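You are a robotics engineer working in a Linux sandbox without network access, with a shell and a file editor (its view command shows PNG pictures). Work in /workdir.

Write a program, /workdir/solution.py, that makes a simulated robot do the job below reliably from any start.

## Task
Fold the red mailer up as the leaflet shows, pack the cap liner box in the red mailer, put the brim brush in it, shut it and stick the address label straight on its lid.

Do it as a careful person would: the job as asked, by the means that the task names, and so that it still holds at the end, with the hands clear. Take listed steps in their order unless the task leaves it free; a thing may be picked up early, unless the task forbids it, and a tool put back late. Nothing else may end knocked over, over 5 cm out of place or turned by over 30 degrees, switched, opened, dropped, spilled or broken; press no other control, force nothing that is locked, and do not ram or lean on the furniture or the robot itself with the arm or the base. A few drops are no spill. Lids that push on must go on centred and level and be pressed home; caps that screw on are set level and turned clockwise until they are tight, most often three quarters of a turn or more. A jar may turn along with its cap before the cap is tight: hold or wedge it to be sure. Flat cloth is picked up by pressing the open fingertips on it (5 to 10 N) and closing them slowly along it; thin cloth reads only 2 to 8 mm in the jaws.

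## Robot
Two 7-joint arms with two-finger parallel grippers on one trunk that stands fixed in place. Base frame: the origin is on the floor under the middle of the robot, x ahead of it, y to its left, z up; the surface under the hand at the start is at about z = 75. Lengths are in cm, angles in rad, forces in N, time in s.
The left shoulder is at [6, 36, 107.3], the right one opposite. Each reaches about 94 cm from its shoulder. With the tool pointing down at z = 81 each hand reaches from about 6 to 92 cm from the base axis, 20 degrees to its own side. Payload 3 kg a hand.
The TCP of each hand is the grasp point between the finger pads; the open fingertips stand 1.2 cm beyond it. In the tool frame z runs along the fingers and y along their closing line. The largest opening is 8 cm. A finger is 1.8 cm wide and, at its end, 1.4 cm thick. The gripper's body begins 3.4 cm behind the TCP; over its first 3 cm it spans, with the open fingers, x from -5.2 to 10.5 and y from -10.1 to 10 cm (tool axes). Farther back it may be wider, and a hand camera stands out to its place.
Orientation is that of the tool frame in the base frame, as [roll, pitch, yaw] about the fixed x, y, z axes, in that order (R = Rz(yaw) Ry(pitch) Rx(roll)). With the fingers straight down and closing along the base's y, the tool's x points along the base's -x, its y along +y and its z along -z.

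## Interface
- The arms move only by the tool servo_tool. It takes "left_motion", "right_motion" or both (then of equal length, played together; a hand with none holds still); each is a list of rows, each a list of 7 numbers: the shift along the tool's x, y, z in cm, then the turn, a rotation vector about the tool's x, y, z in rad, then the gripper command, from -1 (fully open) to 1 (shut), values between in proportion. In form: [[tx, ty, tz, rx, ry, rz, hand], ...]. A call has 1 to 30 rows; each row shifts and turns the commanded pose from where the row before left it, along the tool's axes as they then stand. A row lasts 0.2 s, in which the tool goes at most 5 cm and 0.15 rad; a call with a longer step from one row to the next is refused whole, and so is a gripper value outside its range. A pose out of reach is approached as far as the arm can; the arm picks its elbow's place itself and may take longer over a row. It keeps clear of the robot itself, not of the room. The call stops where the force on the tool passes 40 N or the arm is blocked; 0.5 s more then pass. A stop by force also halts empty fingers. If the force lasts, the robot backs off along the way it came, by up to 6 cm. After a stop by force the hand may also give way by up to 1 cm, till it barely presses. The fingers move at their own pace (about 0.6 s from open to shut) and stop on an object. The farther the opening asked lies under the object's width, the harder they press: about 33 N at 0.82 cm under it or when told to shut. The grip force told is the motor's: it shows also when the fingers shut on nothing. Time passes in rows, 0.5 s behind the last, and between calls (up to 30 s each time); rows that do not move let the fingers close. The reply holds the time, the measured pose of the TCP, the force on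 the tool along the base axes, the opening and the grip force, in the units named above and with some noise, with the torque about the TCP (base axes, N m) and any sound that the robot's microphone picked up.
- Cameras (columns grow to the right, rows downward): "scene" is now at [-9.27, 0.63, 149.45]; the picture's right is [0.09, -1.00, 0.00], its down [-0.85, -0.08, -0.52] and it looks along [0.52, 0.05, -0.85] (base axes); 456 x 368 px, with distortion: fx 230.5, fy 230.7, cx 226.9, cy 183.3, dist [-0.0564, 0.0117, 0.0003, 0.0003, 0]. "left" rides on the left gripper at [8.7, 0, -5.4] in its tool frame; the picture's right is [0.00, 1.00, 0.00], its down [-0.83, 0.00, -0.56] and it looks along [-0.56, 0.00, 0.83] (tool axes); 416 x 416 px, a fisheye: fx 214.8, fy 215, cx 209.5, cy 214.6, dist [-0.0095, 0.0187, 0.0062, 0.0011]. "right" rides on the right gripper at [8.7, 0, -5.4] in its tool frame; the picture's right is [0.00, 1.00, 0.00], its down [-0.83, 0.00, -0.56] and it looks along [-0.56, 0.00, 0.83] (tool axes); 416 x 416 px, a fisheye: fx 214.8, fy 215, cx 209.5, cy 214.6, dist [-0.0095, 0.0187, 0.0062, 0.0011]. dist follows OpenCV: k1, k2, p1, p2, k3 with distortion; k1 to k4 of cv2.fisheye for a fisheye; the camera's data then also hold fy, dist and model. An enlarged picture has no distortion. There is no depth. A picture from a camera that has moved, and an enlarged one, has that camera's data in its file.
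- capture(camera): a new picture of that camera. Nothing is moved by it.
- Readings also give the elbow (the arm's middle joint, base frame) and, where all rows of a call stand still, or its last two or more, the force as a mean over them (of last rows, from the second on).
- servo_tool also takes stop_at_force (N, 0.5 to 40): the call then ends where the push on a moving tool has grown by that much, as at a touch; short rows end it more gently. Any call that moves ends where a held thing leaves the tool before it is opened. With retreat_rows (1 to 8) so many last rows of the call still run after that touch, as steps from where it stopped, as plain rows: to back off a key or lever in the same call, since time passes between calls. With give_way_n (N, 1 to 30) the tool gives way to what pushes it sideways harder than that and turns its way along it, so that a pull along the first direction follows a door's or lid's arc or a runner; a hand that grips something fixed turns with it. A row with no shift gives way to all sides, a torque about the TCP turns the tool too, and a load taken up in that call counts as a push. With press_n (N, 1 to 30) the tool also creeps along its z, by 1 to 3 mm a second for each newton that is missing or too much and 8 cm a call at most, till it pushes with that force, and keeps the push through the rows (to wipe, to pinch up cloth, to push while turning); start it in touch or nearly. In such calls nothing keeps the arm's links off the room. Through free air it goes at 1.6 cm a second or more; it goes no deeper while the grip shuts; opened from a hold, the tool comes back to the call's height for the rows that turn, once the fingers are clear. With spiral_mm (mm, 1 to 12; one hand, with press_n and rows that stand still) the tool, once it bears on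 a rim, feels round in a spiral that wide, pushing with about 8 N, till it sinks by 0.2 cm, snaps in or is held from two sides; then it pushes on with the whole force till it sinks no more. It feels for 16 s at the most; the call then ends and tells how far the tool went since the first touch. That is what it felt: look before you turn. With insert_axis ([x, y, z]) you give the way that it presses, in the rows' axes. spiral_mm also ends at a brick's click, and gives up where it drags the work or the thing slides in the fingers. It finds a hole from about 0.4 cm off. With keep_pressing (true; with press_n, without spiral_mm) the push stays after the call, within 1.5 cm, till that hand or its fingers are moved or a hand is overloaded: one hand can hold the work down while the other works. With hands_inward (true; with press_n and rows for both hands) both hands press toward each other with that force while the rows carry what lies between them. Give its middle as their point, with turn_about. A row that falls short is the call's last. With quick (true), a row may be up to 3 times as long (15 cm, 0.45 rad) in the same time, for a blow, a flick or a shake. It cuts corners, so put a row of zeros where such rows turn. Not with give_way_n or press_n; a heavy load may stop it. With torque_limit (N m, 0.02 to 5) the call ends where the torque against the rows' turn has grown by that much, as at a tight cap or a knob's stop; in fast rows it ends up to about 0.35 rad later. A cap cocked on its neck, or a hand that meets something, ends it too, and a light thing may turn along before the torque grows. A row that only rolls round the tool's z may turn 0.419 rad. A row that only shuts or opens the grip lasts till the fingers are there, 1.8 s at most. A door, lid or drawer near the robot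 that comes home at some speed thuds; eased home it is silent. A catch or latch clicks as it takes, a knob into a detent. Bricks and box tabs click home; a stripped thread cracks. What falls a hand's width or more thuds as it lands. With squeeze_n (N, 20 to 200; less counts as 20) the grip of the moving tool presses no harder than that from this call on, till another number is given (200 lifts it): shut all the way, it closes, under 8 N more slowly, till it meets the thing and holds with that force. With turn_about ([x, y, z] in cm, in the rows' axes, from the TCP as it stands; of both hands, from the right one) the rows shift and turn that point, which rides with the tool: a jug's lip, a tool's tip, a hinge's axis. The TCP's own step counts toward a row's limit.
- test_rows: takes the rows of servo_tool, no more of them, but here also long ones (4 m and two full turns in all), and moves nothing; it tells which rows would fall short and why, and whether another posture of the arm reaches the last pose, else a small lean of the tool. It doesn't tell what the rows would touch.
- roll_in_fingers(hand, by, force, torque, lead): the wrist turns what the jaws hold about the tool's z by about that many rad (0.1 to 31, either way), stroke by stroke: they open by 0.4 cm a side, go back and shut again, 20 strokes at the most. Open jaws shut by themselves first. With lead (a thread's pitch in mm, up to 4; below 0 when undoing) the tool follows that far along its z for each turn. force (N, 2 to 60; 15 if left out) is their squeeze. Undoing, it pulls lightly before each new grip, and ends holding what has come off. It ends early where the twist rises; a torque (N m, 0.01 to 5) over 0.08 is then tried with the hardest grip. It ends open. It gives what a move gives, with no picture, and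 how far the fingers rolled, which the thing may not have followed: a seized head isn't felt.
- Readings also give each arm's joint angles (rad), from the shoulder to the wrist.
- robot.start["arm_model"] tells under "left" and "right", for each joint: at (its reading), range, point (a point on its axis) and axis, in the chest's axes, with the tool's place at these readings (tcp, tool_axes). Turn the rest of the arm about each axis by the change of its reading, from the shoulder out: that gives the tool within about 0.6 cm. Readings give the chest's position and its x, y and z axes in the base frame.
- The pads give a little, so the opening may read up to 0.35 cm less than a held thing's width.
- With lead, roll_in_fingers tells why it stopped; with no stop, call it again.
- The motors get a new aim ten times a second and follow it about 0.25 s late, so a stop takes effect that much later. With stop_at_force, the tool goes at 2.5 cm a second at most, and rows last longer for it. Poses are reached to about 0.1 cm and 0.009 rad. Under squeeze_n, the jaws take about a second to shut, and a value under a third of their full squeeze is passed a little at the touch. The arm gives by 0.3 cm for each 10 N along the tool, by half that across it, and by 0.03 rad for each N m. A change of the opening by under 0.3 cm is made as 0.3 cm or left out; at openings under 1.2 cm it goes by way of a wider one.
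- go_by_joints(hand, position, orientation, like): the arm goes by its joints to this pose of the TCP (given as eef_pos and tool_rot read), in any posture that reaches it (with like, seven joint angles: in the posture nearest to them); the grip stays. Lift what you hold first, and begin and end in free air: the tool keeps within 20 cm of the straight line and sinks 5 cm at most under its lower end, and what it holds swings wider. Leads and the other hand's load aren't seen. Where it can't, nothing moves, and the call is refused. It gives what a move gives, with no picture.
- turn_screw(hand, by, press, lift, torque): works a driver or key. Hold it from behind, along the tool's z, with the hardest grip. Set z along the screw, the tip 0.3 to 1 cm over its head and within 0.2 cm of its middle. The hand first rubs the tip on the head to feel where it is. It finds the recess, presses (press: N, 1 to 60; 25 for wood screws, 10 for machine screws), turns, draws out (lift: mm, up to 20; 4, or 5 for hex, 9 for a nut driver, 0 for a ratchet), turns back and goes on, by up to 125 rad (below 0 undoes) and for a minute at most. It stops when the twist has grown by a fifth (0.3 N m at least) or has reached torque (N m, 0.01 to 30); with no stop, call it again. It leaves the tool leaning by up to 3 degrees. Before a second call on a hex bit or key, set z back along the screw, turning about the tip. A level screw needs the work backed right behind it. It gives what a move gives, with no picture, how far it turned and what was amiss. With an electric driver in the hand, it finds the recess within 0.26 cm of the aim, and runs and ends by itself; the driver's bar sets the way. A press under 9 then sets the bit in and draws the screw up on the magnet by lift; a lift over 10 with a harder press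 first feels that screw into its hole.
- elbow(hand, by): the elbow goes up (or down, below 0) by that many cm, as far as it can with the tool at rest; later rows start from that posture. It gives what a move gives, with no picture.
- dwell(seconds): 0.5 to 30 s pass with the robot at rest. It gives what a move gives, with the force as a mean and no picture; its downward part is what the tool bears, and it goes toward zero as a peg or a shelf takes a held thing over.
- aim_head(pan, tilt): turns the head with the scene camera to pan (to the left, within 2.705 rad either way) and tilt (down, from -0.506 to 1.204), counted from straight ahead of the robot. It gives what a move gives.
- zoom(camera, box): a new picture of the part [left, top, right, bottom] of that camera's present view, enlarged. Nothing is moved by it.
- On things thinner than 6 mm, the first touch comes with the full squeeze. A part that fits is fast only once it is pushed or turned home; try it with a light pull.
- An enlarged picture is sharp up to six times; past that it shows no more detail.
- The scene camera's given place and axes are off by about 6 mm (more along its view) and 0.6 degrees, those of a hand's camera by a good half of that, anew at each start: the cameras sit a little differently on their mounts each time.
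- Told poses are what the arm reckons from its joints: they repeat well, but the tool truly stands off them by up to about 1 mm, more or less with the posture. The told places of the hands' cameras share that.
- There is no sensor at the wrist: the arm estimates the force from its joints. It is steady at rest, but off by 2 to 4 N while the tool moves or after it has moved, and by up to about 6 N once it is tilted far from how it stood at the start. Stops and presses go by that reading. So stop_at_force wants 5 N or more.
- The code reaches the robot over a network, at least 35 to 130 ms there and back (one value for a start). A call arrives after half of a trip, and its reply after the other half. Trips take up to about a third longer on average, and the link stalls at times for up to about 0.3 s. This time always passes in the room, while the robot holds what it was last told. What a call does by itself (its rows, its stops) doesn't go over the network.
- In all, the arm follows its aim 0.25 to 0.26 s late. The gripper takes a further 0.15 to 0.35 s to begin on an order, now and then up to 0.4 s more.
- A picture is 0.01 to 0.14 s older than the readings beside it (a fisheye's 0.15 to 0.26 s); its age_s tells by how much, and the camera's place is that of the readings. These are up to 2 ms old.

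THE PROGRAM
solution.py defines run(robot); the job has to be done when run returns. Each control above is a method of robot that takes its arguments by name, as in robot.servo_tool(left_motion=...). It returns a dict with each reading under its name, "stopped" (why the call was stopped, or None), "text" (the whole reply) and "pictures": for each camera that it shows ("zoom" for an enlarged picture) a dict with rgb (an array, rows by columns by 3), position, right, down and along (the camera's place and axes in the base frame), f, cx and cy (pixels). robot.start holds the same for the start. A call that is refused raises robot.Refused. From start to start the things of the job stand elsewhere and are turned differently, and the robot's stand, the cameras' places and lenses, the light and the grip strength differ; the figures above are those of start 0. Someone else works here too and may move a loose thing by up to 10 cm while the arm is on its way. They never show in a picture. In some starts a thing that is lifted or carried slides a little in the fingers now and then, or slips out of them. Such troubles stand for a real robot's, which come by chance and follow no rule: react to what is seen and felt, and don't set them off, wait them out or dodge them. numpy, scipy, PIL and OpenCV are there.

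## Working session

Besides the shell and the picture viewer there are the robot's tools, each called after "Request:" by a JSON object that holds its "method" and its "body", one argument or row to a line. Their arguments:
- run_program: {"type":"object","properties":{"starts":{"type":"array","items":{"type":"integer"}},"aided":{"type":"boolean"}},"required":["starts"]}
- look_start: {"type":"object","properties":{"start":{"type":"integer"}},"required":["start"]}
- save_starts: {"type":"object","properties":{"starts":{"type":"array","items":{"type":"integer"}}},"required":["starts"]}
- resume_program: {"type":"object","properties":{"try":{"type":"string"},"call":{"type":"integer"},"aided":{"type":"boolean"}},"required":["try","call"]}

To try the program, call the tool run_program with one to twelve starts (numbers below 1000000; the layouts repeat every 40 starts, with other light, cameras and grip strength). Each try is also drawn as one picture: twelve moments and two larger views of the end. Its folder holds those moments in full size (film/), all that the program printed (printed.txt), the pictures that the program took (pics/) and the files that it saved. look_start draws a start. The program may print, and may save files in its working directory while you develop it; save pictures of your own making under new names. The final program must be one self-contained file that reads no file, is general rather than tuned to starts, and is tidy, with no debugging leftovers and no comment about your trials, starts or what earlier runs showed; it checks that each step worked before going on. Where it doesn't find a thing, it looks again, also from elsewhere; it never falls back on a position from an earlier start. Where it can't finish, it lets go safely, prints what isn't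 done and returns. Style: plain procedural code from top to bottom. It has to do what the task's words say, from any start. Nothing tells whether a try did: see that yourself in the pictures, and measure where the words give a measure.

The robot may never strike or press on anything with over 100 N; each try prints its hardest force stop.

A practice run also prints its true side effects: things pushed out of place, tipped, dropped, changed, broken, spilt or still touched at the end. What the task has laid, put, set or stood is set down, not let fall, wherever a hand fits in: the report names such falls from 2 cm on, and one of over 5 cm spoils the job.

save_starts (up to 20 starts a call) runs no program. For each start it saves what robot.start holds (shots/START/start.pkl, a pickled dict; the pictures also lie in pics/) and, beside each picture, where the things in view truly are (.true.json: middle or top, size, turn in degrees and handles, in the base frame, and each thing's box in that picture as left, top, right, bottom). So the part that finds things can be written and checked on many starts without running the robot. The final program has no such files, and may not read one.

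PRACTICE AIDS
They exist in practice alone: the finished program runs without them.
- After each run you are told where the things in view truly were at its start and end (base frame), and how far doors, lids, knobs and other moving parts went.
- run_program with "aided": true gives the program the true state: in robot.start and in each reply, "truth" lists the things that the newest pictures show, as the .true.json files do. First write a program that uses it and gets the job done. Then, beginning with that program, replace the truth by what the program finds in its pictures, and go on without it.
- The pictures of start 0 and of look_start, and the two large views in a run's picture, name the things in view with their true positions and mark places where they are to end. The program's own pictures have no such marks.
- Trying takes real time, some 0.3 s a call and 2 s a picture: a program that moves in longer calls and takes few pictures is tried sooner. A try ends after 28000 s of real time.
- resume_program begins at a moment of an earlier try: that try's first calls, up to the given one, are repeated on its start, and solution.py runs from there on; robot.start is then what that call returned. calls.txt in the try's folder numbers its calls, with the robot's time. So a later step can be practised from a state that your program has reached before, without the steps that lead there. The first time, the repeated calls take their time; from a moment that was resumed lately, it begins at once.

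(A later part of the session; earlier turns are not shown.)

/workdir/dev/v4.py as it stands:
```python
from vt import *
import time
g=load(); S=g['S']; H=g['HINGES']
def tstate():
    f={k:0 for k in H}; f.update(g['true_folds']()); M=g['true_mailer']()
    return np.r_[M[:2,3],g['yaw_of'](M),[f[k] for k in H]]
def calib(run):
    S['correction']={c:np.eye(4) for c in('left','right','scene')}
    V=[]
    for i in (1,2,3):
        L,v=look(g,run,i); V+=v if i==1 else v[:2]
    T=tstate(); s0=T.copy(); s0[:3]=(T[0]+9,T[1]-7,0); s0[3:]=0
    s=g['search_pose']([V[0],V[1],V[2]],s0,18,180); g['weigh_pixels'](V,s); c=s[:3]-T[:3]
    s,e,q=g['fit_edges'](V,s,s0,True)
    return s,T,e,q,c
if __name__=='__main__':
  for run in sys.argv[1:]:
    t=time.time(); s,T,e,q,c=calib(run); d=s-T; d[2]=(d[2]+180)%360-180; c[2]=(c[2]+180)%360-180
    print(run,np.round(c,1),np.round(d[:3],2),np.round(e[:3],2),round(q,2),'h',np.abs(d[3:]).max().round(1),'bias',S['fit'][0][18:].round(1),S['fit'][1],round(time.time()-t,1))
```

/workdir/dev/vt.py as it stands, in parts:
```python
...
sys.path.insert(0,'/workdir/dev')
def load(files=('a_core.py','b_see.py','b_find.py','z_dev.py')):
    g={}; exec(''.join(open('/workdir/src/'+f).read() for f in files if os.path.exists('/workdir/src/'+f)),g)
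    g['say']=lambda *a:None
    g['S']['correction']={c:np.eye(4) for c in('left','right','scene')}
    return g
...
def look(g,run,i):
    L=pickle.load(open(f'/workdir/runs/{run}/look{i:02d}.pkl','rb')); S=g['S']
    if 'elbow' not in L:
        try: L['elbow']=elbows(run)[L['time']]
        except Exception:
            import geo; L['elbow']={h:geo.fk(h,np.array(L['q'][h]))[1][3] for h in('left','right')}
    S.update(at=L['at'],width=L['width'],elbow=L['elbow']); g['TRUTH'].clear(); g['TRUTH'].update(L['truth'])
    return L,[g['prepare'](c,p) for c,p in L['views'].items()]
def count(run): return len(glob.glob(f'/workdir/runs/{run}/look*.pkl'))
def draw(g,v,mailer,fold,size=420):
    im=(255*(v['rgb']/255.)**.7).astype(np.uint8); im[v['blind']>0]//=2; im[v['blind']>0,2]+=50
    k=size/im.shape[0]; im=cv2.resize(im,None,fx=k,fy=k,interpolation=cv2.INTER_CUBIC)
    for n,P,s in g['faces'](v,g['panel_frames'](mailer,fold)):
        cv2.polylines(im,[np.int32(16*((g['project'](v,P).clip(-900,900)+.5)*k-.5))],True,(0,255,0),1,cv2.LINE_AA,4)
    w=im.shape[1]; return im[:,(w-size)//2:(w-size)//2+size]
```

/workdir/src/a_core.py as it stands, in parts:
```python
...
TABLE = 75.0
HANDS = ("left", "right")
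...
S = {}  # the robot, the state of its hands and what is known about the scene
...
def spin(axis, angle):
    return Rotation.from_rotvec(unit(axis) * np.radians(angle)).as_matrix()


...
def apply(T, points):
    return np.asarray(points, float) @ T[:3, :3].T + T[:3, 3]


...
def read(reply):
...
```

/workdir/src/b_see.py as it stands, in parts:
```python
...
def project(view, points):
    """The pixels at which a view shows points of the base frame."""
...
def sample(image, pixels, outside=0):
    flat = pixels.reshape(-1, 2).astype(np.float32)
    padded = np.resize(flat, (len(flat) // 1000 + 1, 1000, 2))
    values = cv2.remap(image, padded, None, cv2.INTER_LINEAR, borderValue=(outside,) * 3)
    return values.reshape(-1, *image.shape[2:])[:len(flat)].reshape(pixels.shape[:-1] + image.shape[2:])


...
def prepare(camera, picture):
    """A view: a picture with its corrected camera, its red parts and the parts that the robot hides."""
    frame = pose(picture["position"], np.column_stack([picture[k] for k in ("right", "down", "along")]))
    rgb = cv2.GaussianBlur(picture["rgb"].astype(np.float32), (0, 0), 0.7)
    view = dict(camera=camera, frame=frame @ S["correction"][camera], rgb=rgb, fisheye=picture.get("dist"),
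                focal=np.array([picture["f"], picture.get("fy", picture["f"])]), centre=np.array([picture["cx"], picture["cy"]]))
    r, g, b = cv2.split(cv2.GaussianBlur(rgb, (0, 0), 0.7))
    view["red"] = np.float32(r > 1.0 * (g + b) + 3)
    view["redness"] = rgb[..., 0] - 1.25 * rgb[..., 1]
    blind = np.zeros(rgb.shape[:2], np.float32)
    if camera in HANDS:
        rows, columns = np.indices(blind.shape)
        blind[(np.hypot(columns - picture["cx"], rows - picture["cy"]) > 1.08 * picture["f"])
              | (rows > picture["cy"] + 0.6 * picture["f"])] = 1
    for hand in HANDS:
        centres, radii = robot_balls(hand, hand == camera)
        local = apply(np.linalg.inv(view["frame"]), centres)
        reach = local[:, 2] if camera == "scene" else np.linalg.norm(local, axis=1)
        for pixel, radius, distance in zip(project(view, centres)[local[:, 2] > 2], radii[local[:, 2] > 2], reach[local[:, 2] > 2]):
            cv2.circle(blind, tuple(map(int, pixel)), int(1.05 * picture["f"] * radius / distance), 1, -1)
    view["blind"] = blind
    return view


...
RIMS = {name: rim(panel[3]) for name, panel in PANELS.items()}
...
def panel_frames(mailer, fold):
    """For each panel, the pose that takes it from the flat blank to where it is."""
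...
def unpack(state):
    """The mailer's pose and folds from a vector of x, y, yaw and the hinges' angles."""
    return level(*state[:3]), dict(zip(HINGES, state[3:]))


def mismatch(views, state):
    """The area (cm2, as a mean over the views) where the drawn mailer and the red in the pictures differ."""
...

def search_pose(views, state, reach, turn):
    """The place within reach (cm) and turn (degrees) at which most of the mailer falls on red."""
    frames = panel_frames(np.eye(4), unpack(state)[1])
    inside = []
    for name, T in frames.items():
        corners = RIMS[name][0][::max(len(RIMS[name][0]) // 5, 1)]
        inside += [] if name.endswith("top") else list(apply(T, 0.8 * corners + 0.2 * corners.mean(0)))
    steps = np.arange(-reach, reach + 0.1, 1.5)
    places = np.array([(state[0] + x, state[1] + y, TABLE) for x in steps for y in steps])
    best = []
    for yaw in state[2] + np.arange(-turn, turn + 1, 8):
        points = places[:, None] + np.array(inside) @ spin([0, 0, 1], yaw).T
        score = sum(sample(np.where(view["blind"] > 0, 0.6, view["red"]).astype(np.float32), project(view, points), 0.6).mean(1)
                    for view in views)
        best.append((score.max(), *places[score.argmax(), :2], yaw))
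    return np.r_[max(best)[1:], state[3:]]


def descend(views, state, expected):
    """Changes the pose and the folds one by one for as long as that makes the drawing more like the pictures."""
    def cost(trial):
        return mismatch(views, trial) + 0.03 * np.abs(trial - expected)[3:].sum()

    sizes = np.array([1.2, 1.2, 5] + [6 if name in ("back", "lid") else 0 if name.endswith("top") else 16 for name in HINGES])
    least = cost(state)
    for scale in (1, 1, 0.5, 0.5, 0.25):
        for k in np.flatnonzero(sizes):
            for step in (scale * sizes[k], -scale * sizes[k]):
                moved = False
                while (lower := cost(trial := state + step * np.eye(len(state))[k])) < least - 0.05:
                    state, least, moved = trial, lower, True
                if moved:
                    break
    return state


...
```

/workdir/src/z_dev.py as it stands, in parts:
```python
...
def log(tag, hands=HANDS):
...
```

```bash
cd /workdir/dev; cat > v5.py <<'EOF'
from v4 import *
def vec(M,f): return np.r_[M[:2,3],g['yaw_of'](M),[f.get(k,0) for k in H]]
def wrap(d): d=d.copy(); d[2]=(d[2]+180)%360-180; return d
def calib2(run):
    S['correction']={c:np.eye(4) for c in('left','right','scene')}
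    V=[]
    for i in (1,2,3):
        L,v=look(g,run,i); V+=v if i==1 else v[:2]
    T=tstate(); s0=T.copy(); s0[:3]+=(1,-1,3); s0[3:]=0
    s,e,q=g['fit_edges'](V,s0,s0,True)
    return s,T
if __name__=='__main__':
  for run in sys.argv[1:]:
    own,T=calib2(run); print(run)
    for i in range(4,count(run)+1):
        L,V=look(g,run,i)
        if L['kind']!='look': continue
        P=vec(L['mailer'],L['fold']); exp=own.copy()
        ch=np.abs(wrap(P-T))>1e-6
        exp[ch]=P[ch]
        if ch[:3].any(): exp[:3]=P[:3]+wrap(own-T)[:3]
        T=tstate(); t=time.time()
        g['weigh_pixels'](V,exp); s1=g['descend'](V,exp,exp); t1=time.time()-t
        own,e,q=g['fit_edges'](V,s1,exp); d=wrap(own-T); d0=wrap(exp-T)
        print(f"{i:2d} pr{np.hypot(*d0[:2]):.1f} {g['fmt'](d[:3],2)} q{q:.2f} n{S['fit'][1]} m{g['mismatch'](V,own):.0f} t{t1:.1f}",' '.join(f"{g['ABB'][k]}{'*'*(k in L['hinges'])}={d[3+j]:.0f}/{e[3+j]:.0f}" for j,k in enumerate(H) if abs(d[3+j])>(2.5 if k in L['hinges'] or k in('back','lid') else 8)))
EOF
export OMP_NUM_THREADS=1; python v5.py 077_start7 & python v5.py 077_start32 > /tmp/b.txt; wait; cat /tmp/b.txt
```

```text
077_start7
 4 pr0.0 [-0.04,-0.01,-0.10] q0.98 n711 m28 t0.5 
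 5 pr1.7 [0.03,-0.07,-0.50] q0.99 n686 m33 t0.5 
 6 pr0.1 [0.03,-0.09,-0.52] q0.98 n671 m31 t0.5 
 7 pr0.6 [-0.07,-0.06,0.36] q0.97 n665 m32 t0.5 
 8 pr0.1 [-0.08,-0.07,0.34] q0.97 n643 m28 t0.4 
 9 pr1.2 [-0.05,-0.04,-0.48] q0.98 n618 m36 t0.3 
10 pr0.1 [-0.03,0.01,-0.52] q0.98 n592 m23 t0.3 
11 pr0.3 [-0.05,0.03,-0.16] q0.98 n634 m28 t0.4 
12 pr0.4 [0.02,0.05,-0.75] q0.89 n322 m36 t0.3 F*=3/1 B=3/1 lid=-3/1
13 pr0.1 [0.11,0.01,-0.15] q0.95 n696 m36 t0.3 
14 pr0.3 [-0.01,0.07,0.36] q0.97 n512 m33 t0.3 
15 pr0.3 [0.00,0.05,-0.23] q0.97 n645 m35 t0.3 
16 pr0.0 [0.08,0.06,0.18] q0.96 n389 m45 t0.3 
17 pr0.2 [0.11,0.02,-0.01] q0.93 n379 m26 t0.3 
18 pr0.0 [-0.07,-0.04,0.30] q0.93 n720 m34 t0.3 F*=14/5 Rb*=5/10
19 pr0.3 [0.05,0.00,-0.11] q0.90 n405 m32 t0.3 
20 pr0.2 [-0.00,-0.02,-0.11] q0.92 n408 m34 t0.3 
21 pr0.1 [0.06,-0.05,-0.24] q0.88 n360 m33 t0.3 Lf*=-3/10 Lb*=-3/3
22 pr0.1 [0.06,-0.05,-0.51] q0.96 n582 m37 t0.3 lid*=-3/2 Lf=-9/3 Lb=-9/3 Lt=10/4 Li=-9/10
23 pr0.1 [0.10,0.18,-0.30] q0.87 n541 m35 t0.4 lid=-3/2 Lt=10/4 Li=-9/10
24 pr0.2 [-0.07,0.07,-0.06] q0.88 n476 m31 t0.3 lid*=-4/3 Lt=10/4 Li=-9/10 Rt=9/4
25 pr0.2 [-0.01,-0.04,0.00] q0.97 n469 m34 t0.3 Lf=-9/3 Lt=11/4 Li=-9/10 Rb=-8/2 Rt=8/4
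26 pr0.0 [0.04,0.03,-0.30] q0.96 n486 m35 t0.3 Lf=-9/3 Lw*=-3/1 Lt=11/4 Li=-9/10 Rb=-10/2 Rt=8/4
27 pr0.0 [0.10,0.00,-0.16] q0.96 n614 m37 t0.3 Lf=-10/3 Lt=11/4 Li=-9/10 Rb=-8/2
29 pr0.1 [0.08,0.05,-0.14] q0.93 n432 m60 t0.3 lid=5/2 Lt=11/4 Li=-9/10 Ri=12/4
30 pr0.2 [0.08,-0.11,0.11] q0.97 n548 m68 t0.3 lid=3/2 Lf=-9/4 Lb=-9/3 Lt=11/4 Li=-9/10 Ri=12/4
32 pr0.1 [0.16,0.12,-0.07] q0.93 n388 m66 t0.4 B=-3/1 lid=5/2 Lf=-11/3 Lb=-9/1 Lt=11/4 Li=-9/10 Ri=13/4
33 pr0.1 [0.03,-0.07,0.02] q0.95 n549 m65 t0.4 lid=3/2 Lf=-9/3 Lb=-10/3 Lt=12/4 Li=-9/10 Ri=13/4
34 pr0.1 [0.04,-0.01,-0.04] q0.96 n595 m30 t0.4 lid*=-8/1 Lf=-9/3 Lt=12/4 Li=-9/10 Rb=-8/2 Ri=13/4
36 pr0.0 [-0.08,-0.10,0.10] q0.94 n329 m32 t0.4 lid=-8/1 Lf=-9/3 Lt=11/4 Li=-9/10 Ri=13/4
37 pr0.3 [0.00,0.01,-0.05] q0.87 n397 m46 t0.4 lid=-7/10 Lf=-9/3 Lt=12/4 Li=-9/10 Ri=13/4
077_start32
 4 pr0.1 [0.01,0.01,0.09] q0.97 n616 m21 t0.2 
 5 pr0.8 [-0.04,0.04,-0.64] q0.98 n687 m30 t0.3 
 6 pr0.1 [-0.10,0.03,-0.50] q0.96 n613 m49 t0.2 
 7 pr0.8 [-0.07,0.06,-0.57] q0.97 n685 m41 t0.3 
 8 pr0.6 [-0.09,0.07,-1.06] q0.84 n342 m32 t0.3 F*=4/8
 9 pr0.3 [-0.04,0.06,-0.18] q0.97 n652 m33 t0.3 
10 pr0.4 [-0.04,0.16,0.05] q0.97 n514 m31 t0.3 
11 pr1.6 [-0.04,0.10,-0.29] q0.97 n662 m34 t0.3 
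12 pr0.1 [-0.02,0.12,0.09] q0.91 n381 m24 t0.3 
13 pr0.1 [-0.15,0.03,0.04] q0.87 n719 m37 t0.3 F*=22/4
14 pr0.2 [0.03,0.04,-0.34] q0.92 n417 m34 t0.3 
15 pr0.1 [0.02,0.07,-0.34] q0.93 n438 m34 t0.3 Lb=-10/5
16 pr0.2 [-0.10,0.10,-0.25] q0.92 n701 m36 t0.3 F*=19/4
17 pr0.3 [-0.03,0.01,-0.16] q0.94 n376 m29 t0.3 
18 pr0.1 [0.01,0.03,-0.29] q0.96 n389 m36 t0.3 
19 pr0.1 [0.02,-0.01,-0.40] q0.94 n364 m35 t0.3 Lb*=-4/3
20 pr0.1 [0.02,0.04,0.07] q0.95 n596 m39 t0.3 lid*=-3/2 Lf=-9/3 Lb=-10/3
21 pr0.1 [-0.05,0.12,0.03] q0.89 n561 m31 t0.3 
22 pr0.5 [0.05,0.19,-0.71] q0.81 n477 m31 t0.4 lid*=-5/3 Rb=-10/1
23 pr0.2 [-0.05,0.10,-0.32] q0.93 n507 m35 t0.3 Lf=-12/2 Lb=-8/3 Rb=-10/1
24 pr0.1 [0.01,0.10,-0.36] q0.91 n489 m34 t0.3 Lf=-12/2 Lb=-8/4 Lt=8/4 Rb=-10/1
25 pr0.1 [0.00,0.10,-0.32] q0.91 n629 m37 t0.3 Lf=-12/2 Lb=-13/2 Lt=8/4 Rb=-11/1
27 pr0.1 [-0.10,0.03,-0.35] q0.86 n492 m45 t0.4 B=-3/1 lid=4/1 Lf=-12/2 Lb=-13/2 Lt=8/4 Rb=-10/1
28 pr0.2 [0.05,0.12,-0.34] q0.92 n602 m64 t0.3 Lf=-10/3 Lb=-10/3 Lt=9/4 Rb=-11/1
30 pr0.1 [0.03,-0.04,-0.02] q0.86 n431 m64 t0.3 B=-3/1 lid=4/2 Lf=-11/3 Lb=-11/4 Lt=9/4 Rb=-9/1
31 pr0.1 [-0.01,0.10,-0.38] q0.89 n611 m64 t0.3 lid=3/1 Lf=-11/3 Lb=-13/2 Lt=9/4 Rb=-11/1
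32 pr0.1 [0.01,0.15,0.04] q0.97 n561 m28 t0.4 lid*=-7/1 Lf=-12/2 Lb=-13/2 Lt=10/4 Rb=-10/1
34 pr0.1 [-0.14,-0.07,0.15] q0.96 n306 m29 t0.4 lid=-8/1 Lf=-9/3 Lb=-8/3 Lt=9/4
35 pr0.3 [0.03,0.14,-0.02] q0.88 n415 m49 t0.4 lid=-6/2 Lf=-9/4 Lt=10/4 Rb=-10/1
```

```bash
cd /workdir/dev; cat > v6.py <<'EOF'
from v5 import *
rows=[]
for a in sys.argv[1:]:
    run,i=a.split(':'); calib2(run); L,V=look(g,run,int(i)); T=tstate()
    exp=T.copy(); g['weigh_pixels'](V,exp); s1=g['descend'](V,exp,exp); s,e,q=g['fit_edges'](V,s1,exp)
    print(a,g['fmt'](T[3:],0),g['fmt']((s1-T)[3:],0),g['fmt']((s-T)[3:],0))
    rows.append(np.hstack([draw(g,v,*g['unpack'](T),500) for v in V]))
cv2.imwrite('/workdir/m.png',np.vstack(rows)[...,::-1])
EOF
export OMP_NUM_THREADS=1; python v6.py 077_start32:13 077_start32:32
```

```text
077_start32:13 [85,83,2,1,-6,-13,0,0,0,0,-6,-13,0,0,0,-0] [0,0,0,4,4,0,0,0,0,-4,0,0,0,0,0,-4] [-1,-0,-1,2,1,-1,2,-1,0,2,-1,-1,0,-1,0,1]
077_start32:32 [89,91,92,88,89,89,92,90,84,96,89,89,91,90,95,84] [0,2,0,0,0,0,0,0,0,0,0,0,0,4,0,0] [-2,-1,-7,5,-3,0,0,-1,0,0,-6,0,0,-1,-0,0]
```

View /workdir/m.png

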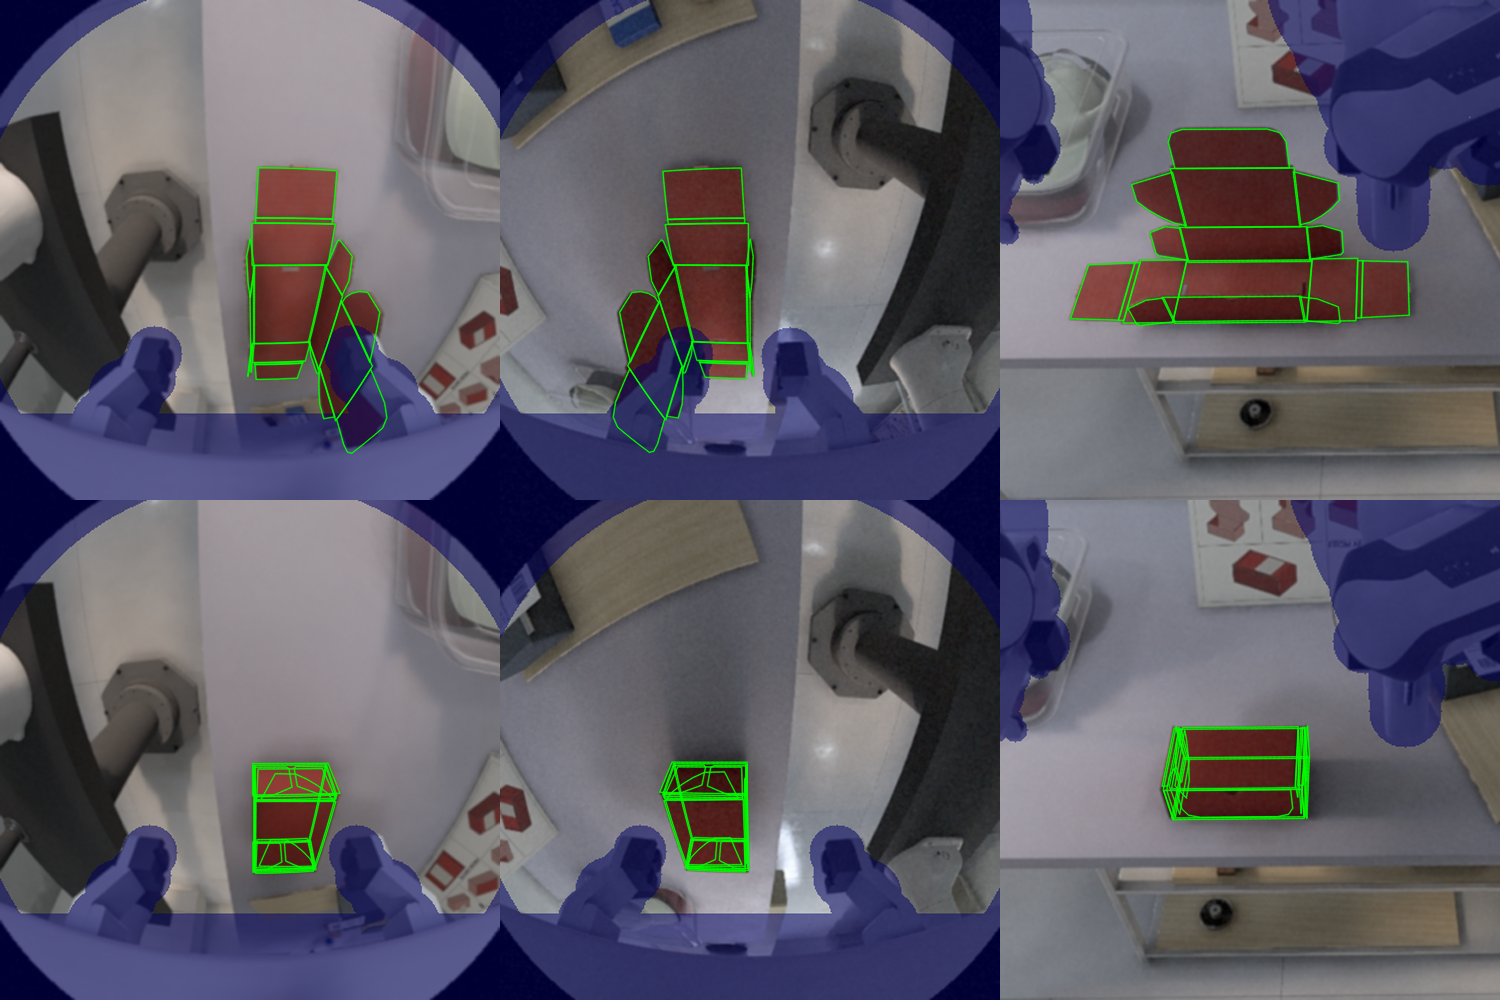

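```bash
cd /workdir/dev; cat > v7.py <<'EOF'
from v5 import *
def ortho(v,c,half,cell,z):
    a=np.arange(-half,half,cell); X,Y=np.meshgrid(c[0]-a,c[1]-a,indexing='ij')
    P=np.stack([X,Y,np.full_like(X,z)],-1); px=g['project'](v,P)
    im=g['sample'](v['rgb'],px); b=g['sample'](v['blind'],px,1)
    im=(255*(im/255.)**.7).astype(np.uint8); im[b>.5]//=3
    return im
if __name__=='__main__':
  rows=[]
  for run in sys.argv[1:]:
    calib2(run); row=[]
    for i in (1,2,3):
        L,V=look(g,run,i); c=g['true_thing']('liner')[:3,3]
        row.append(ortho(V[1],c,20,.16,77.5))
    for i in range(4,count(run)+1):
        L,V=look(g,run,i)
        if L['kind']!='look':
            c=g['true_thing'](L['kind'])[:3,3]
            row+= [np.vstack([ortho(v,c,10,.16,c[2]) for v in V])]
    rows.append(np.hstack(row)); print(rows[-1].shape)
  w=max(r.shape[1] for r in rows)
  cv2.imwrite('/workdir/m.png',cv2.resize(np.vstack([np.pad(r,((0,0),(0,w-r.shape[1]),(0,0))) for r in rows])[...,::-1],None,fx=1.4,fy=1.4))
EOF
export OMP_NUM_THREADS=1; python v7.py 077_start32 077_start7 077_start13 074_start11
```

```text
(250, 1125, 3)
(250, 1125, 3)
(250, 1125, 3)
(250, 1125, 3)
```

View /workdir/m.png

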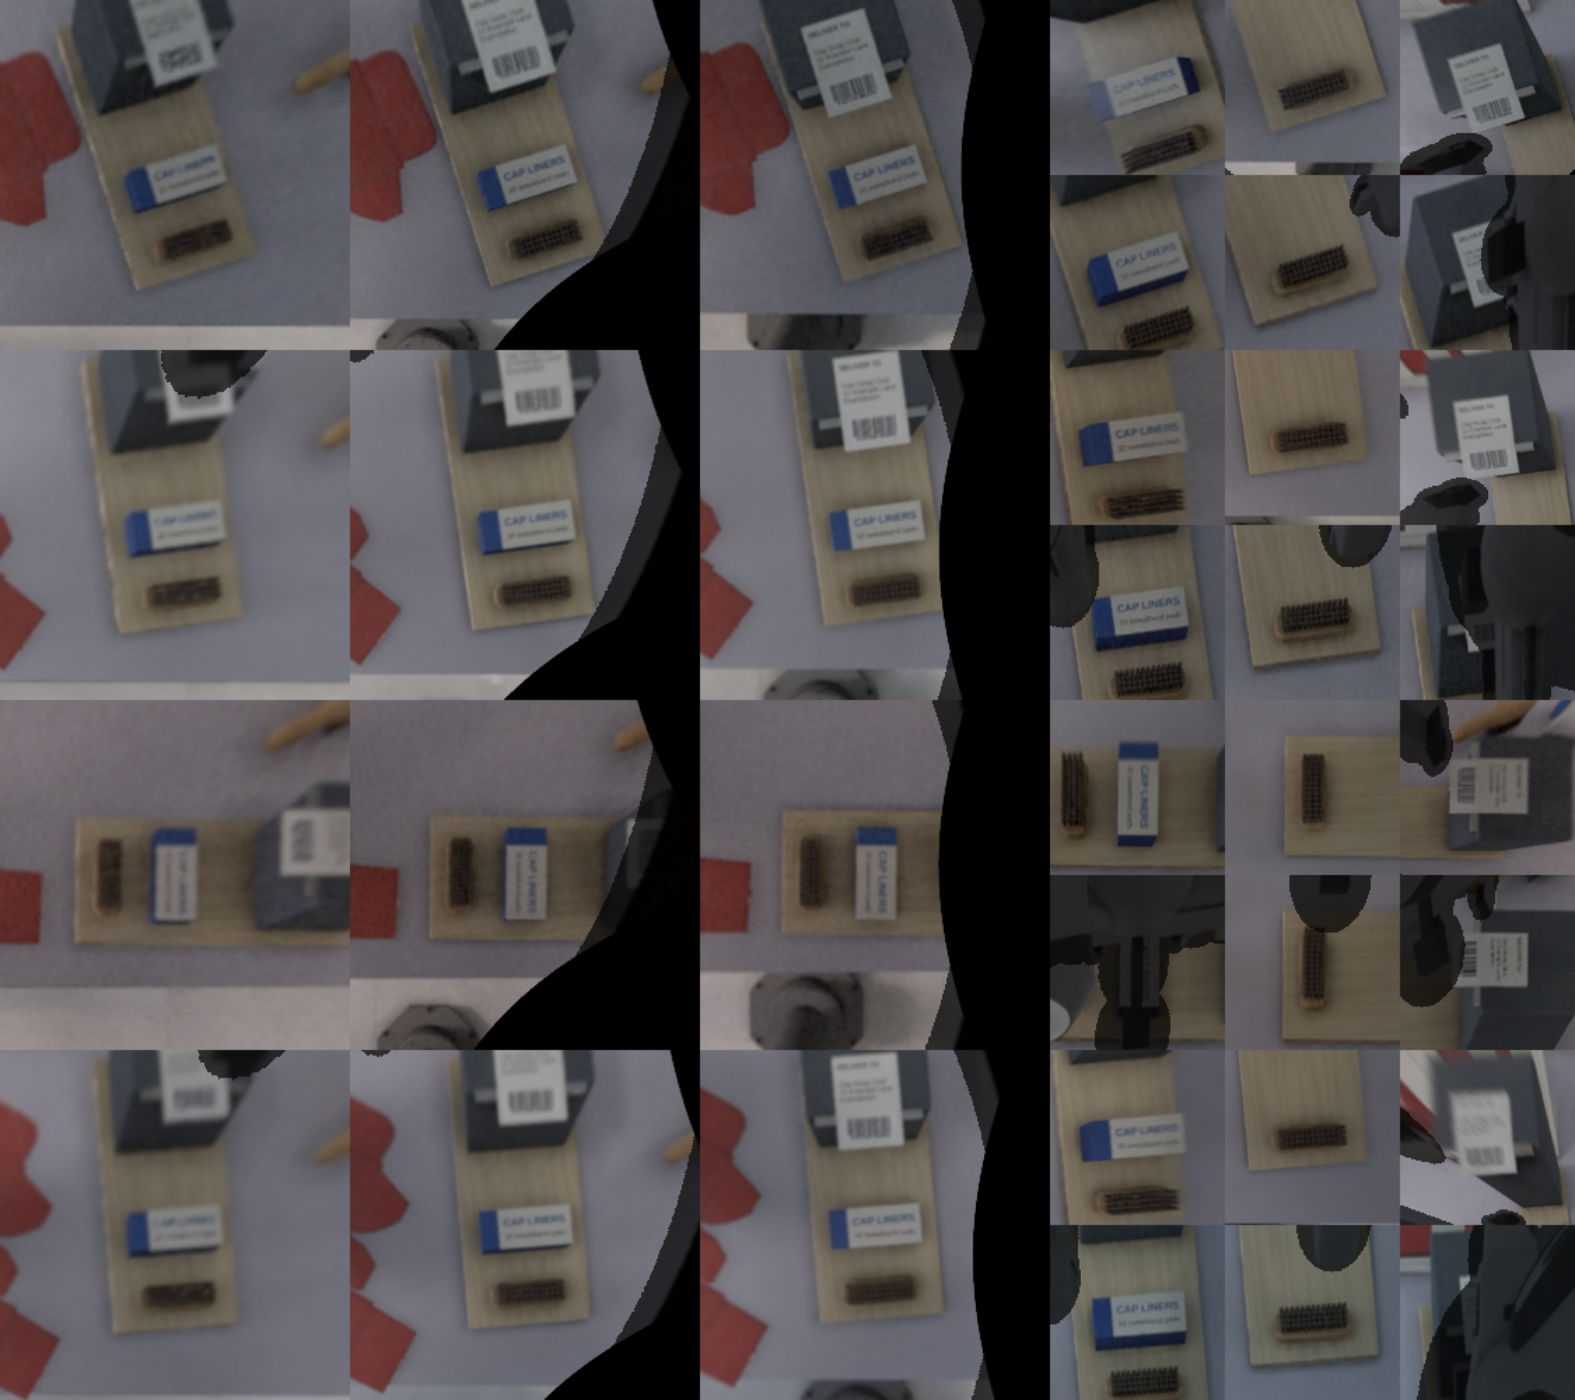

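```bash
cd /workdir/dev; cat > v8.py <<'EOF'
from v5 import *
acc={k:[] for k in('liner','brush','label')}
a=np.arange(-8,8,.05)+.025; Y,X=np.meshgrid(-a,a,indexing='ij')
for run in ['077_start32','077_start7','077_start13','074_start11','076_start3','077_start6']:
    calib2(run)
    for i in range(3,count(run)+1):
        L,V=look(g,run,i)
        for k in acc:
            if (i==3 and run not in('077_start13','077_start6')) or (L['kind']==k):
                v=V[1] if i==3 else V[0 if k!='liner' else 1]
                P=g['apply'](g['true_thing'](k),np.stack([X,Y,0*X],-1)); px=g['project'](v,P)
                im=np.log(g['sample'](v['rgb'],px)+4); im[g['sample'](v['blind'],px,1)>.5]=np.nan
                acc[k].append(im)
M={k:np.nanmedian(v,0) for k,v in acc.items()}
def c(k,x0,x1,y0,y1): return np.exp(M[k][(X>x0)&(X<x1)&(Y>y0)&(Y<y1)].mean(0)).round()
print('white',c('liner',-2,4,-1.8,1.8),'blue',c('liner',-5,-4,-1.8,1.8),'board',c('liner',-4,4,3,5),'bristles',c('brush',-3,3,-.8,.8),'back',c('brush',-4.9,-4.4,-.8,.8),c('brush',-3,3,-1.9,-1.5))
print('label',c('label',-2.8,2.8,3.6,4.1),'text',c('label',-2,2,0,3),'bars',c('label',-1.8,1.8,-3,-1.6),'feeder',c('label',-4,4,5,7))
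im=np.hstack([(255*(np.nan_to_num(np.exp(m))/255)**.7).astype(np.uint8) for m in M.values()]); im=cv2.resize(im,None,fx=1.5,fy=1.5)
im[::30,::30]=(0,255,0); im[240,::3]=(0,255,0); im[::3,240::480]=(0,255,0)
cv2.imwrite('/workdir/m.png',im[...,::-1])
EOF
export OMP_NUM_THREADS=1; python v8.py 2>&1 | grep -v Warn; ls ../shots/0 ../shots/0/pics; python -c "
import pickle;s=pickle.load(open('/workdir/shots/0/start.pkl','rb'));print({k:(v if k!='rgb' else v.shape) for k,v in s['pictures']['scene'].items()})
L=pickle.load(open('/workdir/runs/077_start7/look05.pkl','rb'));print({k:(v if k!='rgb' else v.shape) for k,v in L['views']['scene'].items()})"
```

```text
white [88. 89. 84.] blue [19. 31. 62.] board [77. 71. 56.] bristles [20. 16. 14.] back [70. 59. 45.] [59. 51. 38.]
label [109. 105. 100.] text [101.  97.  95.] bars [70. 70. 71.] feeder [31. 33. 36.]
../shots/0:
pics
start.pkl

../shots/0/pics:
000_left.json
000_left.png
000_left.true.json
000_right.json
000_right.png
000_right.true.json
000_scene.json
000_scene.png
000_scene.true.json
{'position': array([ -9.27,   0.63, 149.45]), 'right': array([ 0.0883, -0.9961,  0.    ]), 'down': array([-0.8483, -0.0752, -0.5242]), 'along': array([ 0.5222,  0.0463, -0.8516]), 'f': 230.5, 'cx': 226.9, 'cy': 183.3, 'fy': 230.7, 'dist': array([-0.0564,  0.0117,  0.0003,  0.0003,  0.    ]), 'model': 'radial', 'age_s': 0.046, 'rgb': (368, 456, 3)}
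{'position': array([ -8.1 ,   0.6 , 150.92]), 'right': array([ 0.072 , -0.9974,  0.    ]), 'down': array([-0.7354, -0.0531, -0.6756]), 'along': array([ 0.6738,  0.0486, -0.7373]), 'f': 591.0, 'cx': 324.1, 'cy': 176.3, 'age_s': 0.028, 'rgb': (373, 456, 3)}
```

View /workdir/m.png

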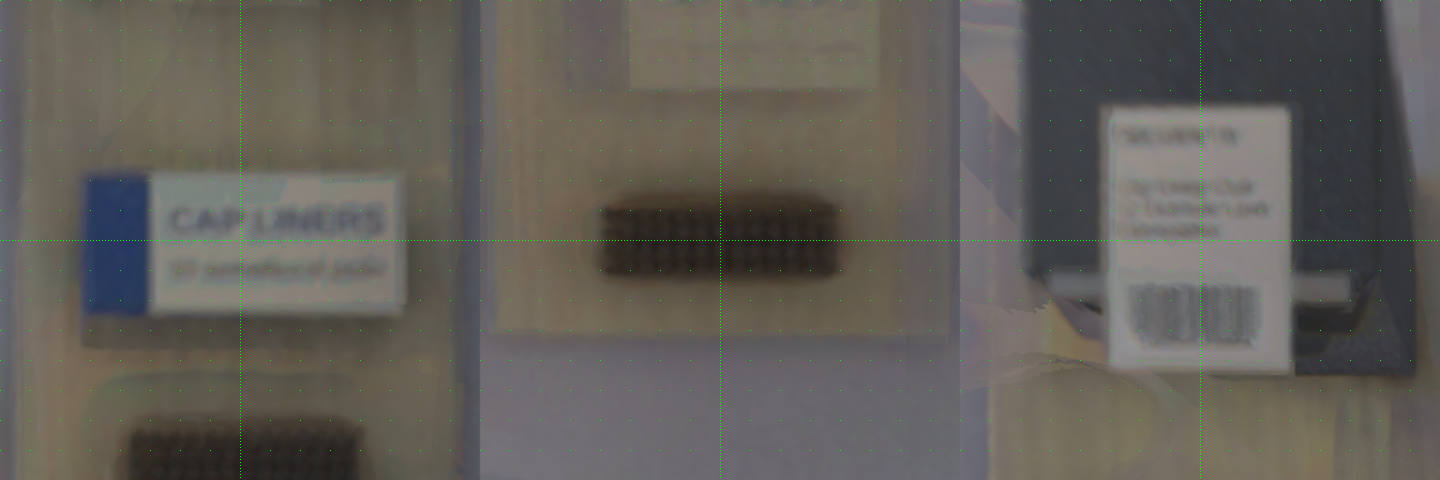

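View /workdir/shots.jpg

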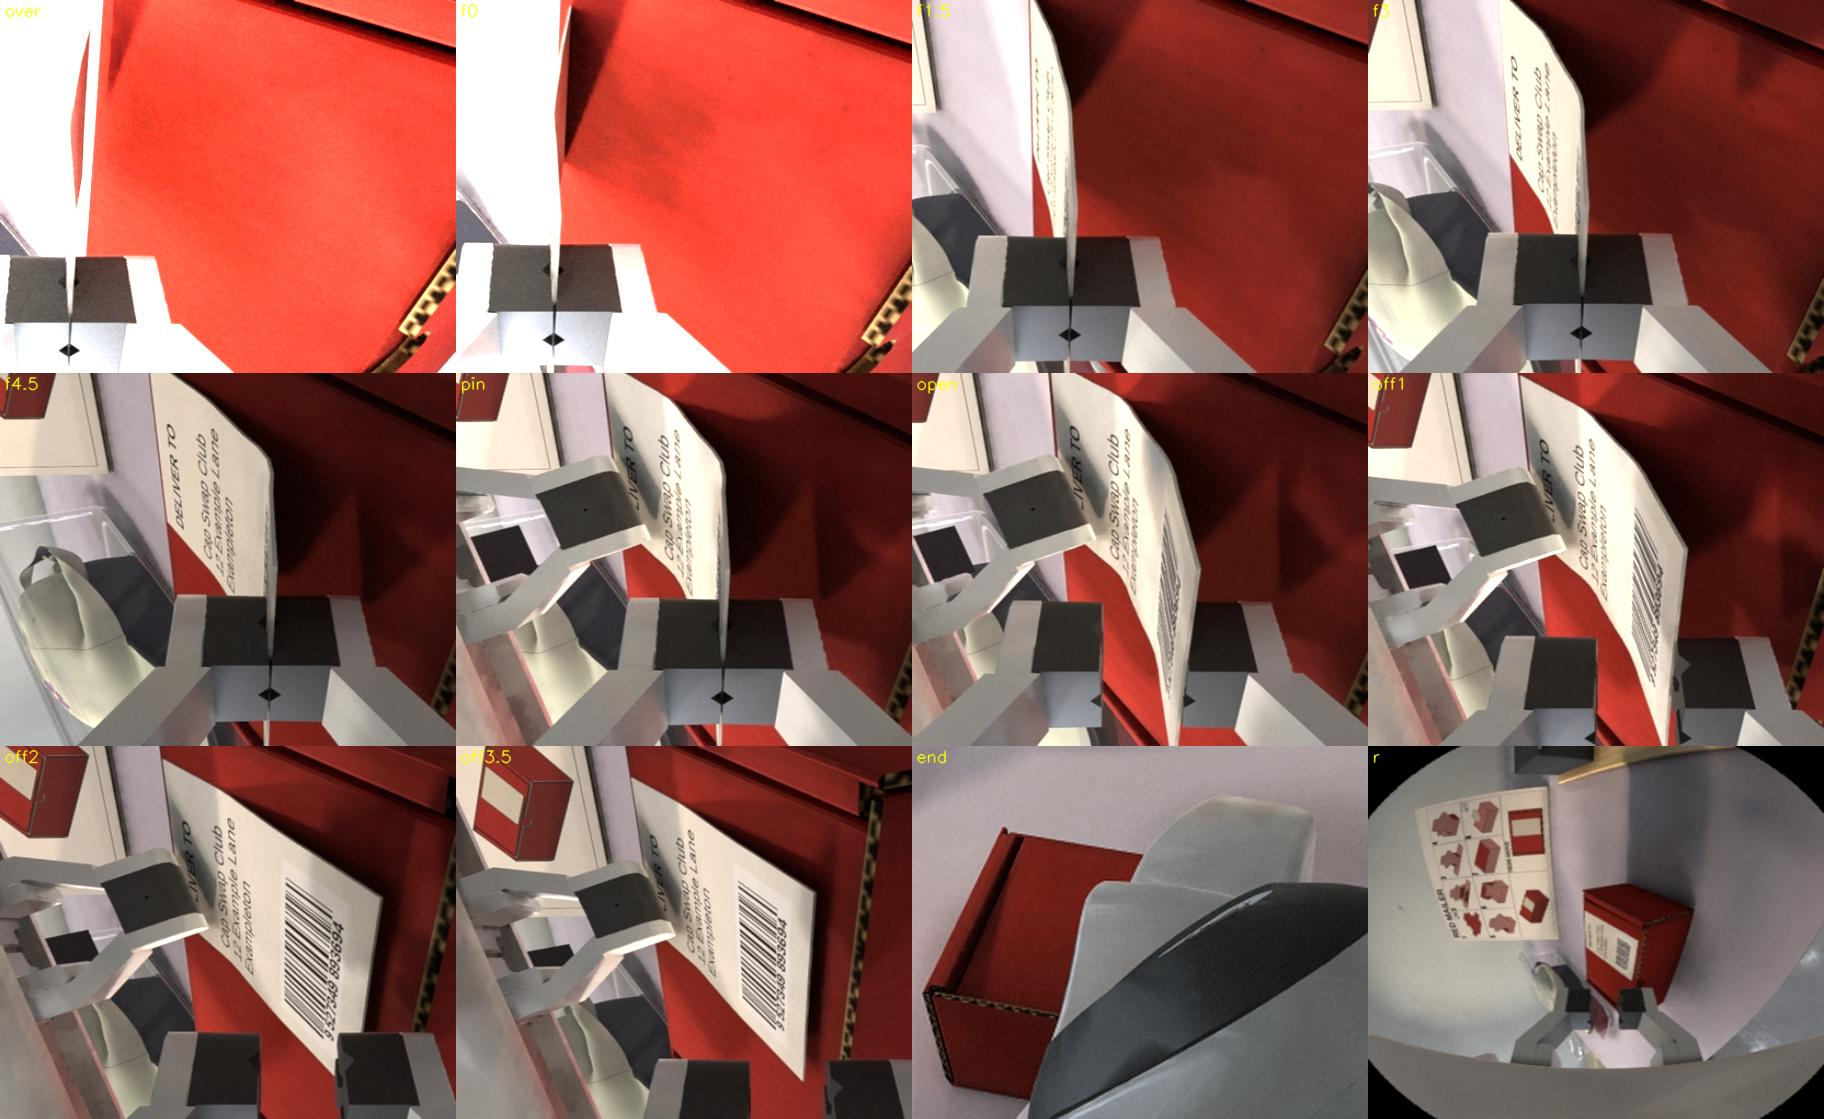

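```bash
cd /workdir/src; python - <<'EOF'
s=open('b_see.py').read()
s=s.replace('''rgb=rgb, fisheye=picture.get("dist"),
''','''rgb=rgb, fisheye=picture.get("dist") if camera in HANDS else None,
''')
open('b_see.py','w').write(s)
EOF
cd ../dev; cat > v9.py <<'EOF'
from v5 import *
import json
def shot(n):
    st=pickle.load(open(f'/workdir/shots/{n}/start.pkl','rb')); S.update(at={},force={},width={}); g['read'](st); S['elbow']={h:np.array(st[h+'_elbow']) for h in('left','right')}
    S['correction']={c:np.eye(4) for c in('left','right','scene')}; g['TRUTH'].clear()
    for c in('left','right','scene'):
        t=json.load(open(f'/workdir/shots/{n}/pics/000_{c}.true.json'))
        for x in (t if isinstance(t,list) else t['things']): g['TRUTH'][x['name']]=x
    return [g['prepare'](c,p) for c,p in st['pictures'].items()]
if __name__=='__main__':
  for n in range(int(sys.argv[1]),40,2):
    V=shot(n); T=tstate(); t=time.time()
    s=g['search_pose'](V,np.r_[58,15,0,np.zeros(16)],24,180); d=wrap(s-T)[:3]
    g['weigh_pixels'](V,T)
    fr=g['panel_frames'](*g['unpack'](T)); P=np.vstack([g['apply'](fr[k],np.r_[np.mean(g['PANELS'][k][3],0),0]) for k in fr])
    o=''
    for v in V:
        px=g['project'](v,P); b=g['sample'](v['blind'],px,1)<.5
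        if b.any(): o+=f" {v['camera'][0]}{b.sum()}:{g['sample'](v['red'],px)[b].mean():.1f}{g['fmt'](np.median(g['sample'](v['rgb'],px)[b],0),0)}"
    print(n,g['fmt'](d,0),'BAD'*int(abs(d[2])>12 or np.hypot(*d[:2])>4),o)
EOF
export OMP_NUM_THREADS=1; time python v9.py 0 > /tmp/a.txt & python v9.py 1 > /tmp/b.txt; wait; sort -n /tmp/a.txt /tmp/b.txt
```

```text
0 [0,0,1]   s17:0.8[101,38,34] r17:1.0[105,39,35] l17:1.0[104,38,32]
1 [0,-1,3]   s17:0.9[87,34,31] r17:1.0[78,28,26] l17:1.0[71,25,21]
2 [7,-4,115] BAD  s15:0.7[93,42,41] r17:1.0[78,31,31] l17:1.0[97,40,40]
3 [-1,-1,3]   s17:1.0[101,36,29] r9:1.0[104,36,29] l17:1.0[118,41,33]
4 [2,8,-115] BAD  s17:1.0[95,38,36] r11:1.0[63,21,21] l17:1.0[102,38,35]
5 [6,-4,114] BAD  s17:0.8[79,34,36] r16:1.0[75,27,26] l17:1.0[73,27,25]
6 [1,-7,112] BAD  s17:0.8[89,39,40] r6:1.0[97,38,35] l17:1.0[85,34,31]
7 [-0,2,6]   s17:0.9[76,29,27] r6:0.9[80,31,28] l17:1.0[82,29,25]
8 [0,-0,1]   s15:0.8[90,34,30] r10:1.0[96,33,27] l17:1.0[88,32,28]
9 [0,0,0]   s17:0.9[105,45,41] r17:1.0[88,33,29] l17:1.0[72,26,23]
10 [0,0,5]   s17:0.9[77,32,31] r16:1.0[67,25,23] l17:1.0[76,27,24]
11 [7,0,-117] BAD  s17:0.9[72,30,31] r16:1.0[87,33,31] l17:1.0[77,28,26]
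12 [0,1,-1]   s17:0.8[78,31,25] r11:1.0[68,24,18] l17:1.0[78,29,25]
13 [-0,-0,1]   s17:0.9[70,25,23] r13:1.0[78,28,24] l17:1.0[72,26,23]
14 [0,-0,4]   s17:0.9[106,40,35] r11:1.0[104,39,35] l17:1.0[110,40,35]
15 [0,1,-3]   s17:0.7[84,33,32] r8:0.9[80,33,30] l17:1.0[84,31,28]
16 [-1,0,3]   s17:0.9[81,31,27] r13:1.0[108,41,35] l17:1.0[88,31,26]
17 [-0,0,2]   s17:1.0[90,34,29] r15:1.0[78,29,26] l17:1.0[97,33,28]
18 [-0,0,3]   s17:0.8[72,30,27] r17:1.0[81,30,26] l17:1.0[75,27,23]
19 [6,-4,114] BAD  s17:0.9[79,29,26] r13:1.0[81,31,28] l17:1.0[71,26,24]
20 [0,1,-1]   s17:0.8[72,29,29] r16:1.0[83,31,28] l17:1.0[75,31,30]
21 [7,-2,114] BAD  s17:0.8[70,26,25] r15:0.9[77,29,27] l17:1.0[76,29,26]
22 [0,-0,2]   s17:0.9[109,43,37] r10:1.0[83,30,26] l17:1.0[97,35,30]
23 [5,5,-113] BAD  s17:0.9[98,41,42] r7:1.0[97,40,38] l17:1.0[87,36,36]
24 [1,1,-2]   s17:1.0[83,32,32] r8:1.0[86,30,28] l17:1.0[86,33,32]
25 [0,1,0]   s16:0.9[89,35,34] r11:1.0[105,39,35] l17:1.0[101,40,36]
26 [6,-3,117] BAD  s17:1.0[81,32,30] r11:1.0[71,26,24] l17:1.0[71,26,25]
27 [0,1,0]   s17:0.9[82,32,29] r13:1.0[91,33,30] l17:1.0[75,27,25]
28 [6,-4,115] BAD  s17:1.0[82,31,28] r11:1.0[78,32,32] l15:1.0[68,22,20]
29 [-1,-1,3]   s17:1.0[80,30,26] r12:1.0[86,32,28] l17:1.0[75,26,22]
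30 [6,-3,111] BAD  s17:0.9[85,34,32] r13:1.0[89,37,35] l17:1.0[78,31,30]
31 [6,-3,118] BAD  s17:0.8[71,29,29] r12:1.0[76,31,30] l17:1.0[63,24,22]
32 [-0,-1,0]   s17:0.8[75,30,28] r17:1.0[79,31,28] l17:1.0[72,26,23]
33 [8,-4,114] BAD  s17:0.9[94,41,39] r17:0.8[106,46,46] l17:1.0[91,36,35]
34 [3,-6,117] BAD  s17:1.0[78,30,28] r14:1.0[77,27,24] l17:1.0[101,37,33]
35 [-0,0,2]   s17:0.9[85,34,34] r16:1.0[85,32,28] l17:1.0[80,34,33]
36 [8,-2,110] BAD  s17:0.8[69,24,22] r11:1.0[90,33,30] l17:1.0[72,26,24]
37 [-0,-1,4]   s17:1.0[94,36,30] r17:1.0[75,28,25] l17:1.0[96,36,31]
38 [3,-6,115] BAD  s17:0.9[95,38,36] r17:1.0[84,32,30] l17:1.0[107,41,39]
39 [8,4,-115] BAD  s17:0.8[104,42,37] r17:1.0[99,37,33] l17:1.0[99,39,36]
real	0m17.066s
user	0m16.087s
sys	0m0.834s
```

```bash
cd /workdir/src; python - <<'EOF'
s=open('b_see.py').read()
a=s.index('def search_pose'); b=s.index('def descend')
s=s[:a]+'''def search_pose(views, state, reach, turn):
    """The pose within reach (cm) and turn (degrees) at which the mailer covers the red best."""
    inside = []
    for name, T in panel_frames(np.eye(4), unpack(state)[1]).items():
        corners = RIMS[name][0][::max(len(RIMS[name][0]) // 5, 1)]
        inside += [] if name.endswith("top") else list(apply(T, 0.8 * corners + 0.2 * corners.mean(0)))
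    steps = np.arange(-reach, reach + 0.1, 1.5)
    places = np.array([(state[0] + x, state[1] + y, TABLE) for x in steps for y in steps])
    reds = [np.where(view["blind"] > 0, np.float32(0.6), view["red"]) for view in views]
    trials = []
    for yaw in state[2] + np.arange(-turn, turn + 1, 8):
        points = places[:, None] + np.array(inside) @ spin([0, 0, 1], yaw).T
        score = sum(sample(red, project(view, points), 0.6).mean(1) for view, red in zip(views, reds))
        trials += [np.r_[places[k, :2], yaw, state[3:]] for k in np.argsort(-score)[:4]]
    return min(trials, key=lambda trial: mismatch(views, trial))


'''+s[b:]
s=s.replace("r > 1.0 * (g + b) + 3","r > 0.92 * (g + b) + 3")
open('b_see.py','w').write(s)
EOF
cd ../dev; sed -i 's/    s=g\[.search_pose.\](V,np.r_\[58,15,0,np.zeros(16)\],24,180)/    s0=np.r_[58,15,0,np.zeros(16)]; g["weigh_pixels"](V,s0); s=g["search_pose"](V,s0,24,180)/; s/,o)$/,end=";")/' v9.py
export OMP_NUM_THREADS=1; time python v9.py 0 > /tmp/a.txt & python v9.py 1 > /tmp/b.txt; wait; cat /tmp/a.txt /tmp/b.txt
python - <<'EOF'
from v9 import *
r=[]
for n in (15,2,33,36):
    V=shot(n); v=[v for v in V if v['camera']=='scene'][0]; T=tstate()
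    c=g['project'](v,np.r_[T[:2],75]).astype(int)
    im=(255*(v['rgb']/255.)**.7).astype(np.uint8); im2=im.copy(); im2[v['red']>0]=(0,200,0); im2[v['blind']>0]//=2
    r.append(np.vstack([cv2.resize(cv2.getRectSubPix(i,(200,150),(float(c[0]+20),float(c[1]))),None,fx=2,fy=2) for i in(im,im2)]))
cv2.imwrite('/workdir/m.png',np.hstack(r)[...,::-1])
EOF
```

```text
0 [0,0,1] ;2 [1,-1,3] ;4 [-1,0,-3] ;6 [-0,0,0] ;8 [0,-0,1] ;10 [0,0,-3] ;12 [0,1,-1] ;14 [0,-0,-4] ;16 [1,0,3] ;18 [-0,0,3] ;20 [0,1,-1] ;22 [0,-0,2] ;24 [-1,-1,-2] ;26 [0,0,-3] ;28 [-0,-1,3] ;30 [0,-0,-1] ;32 [1,1,0] ;34 [0,-0,-3] ;36 [0,1,-2] ;38 [0,-0,3] ;1 [0,0,3] ;3 [-1,-1,3] ;5 [-0,1,2] ;7 [-0,0,-2] ;9 [0,0,0] ;11 [-0,-1,3] ;13 [-0,-0,1] ;15 [0,1,-3] ;17 [-0,0,2] ;19 [0,-1,2] ;21 [-1,-0,2] ;23 [-1,-1,-1] ;25 [0,1,0] ;27 [0,1,0] ;29 [0,-1,3] ;31 [-0,0,-2] ;33 [2,-1,2] ;35 [-0,0,2] ;37 [-0,-1,4] ;39 [0,-1,-3] ;
real	0m36.131s
user	0m30.770s
sys	0m2.793s
```

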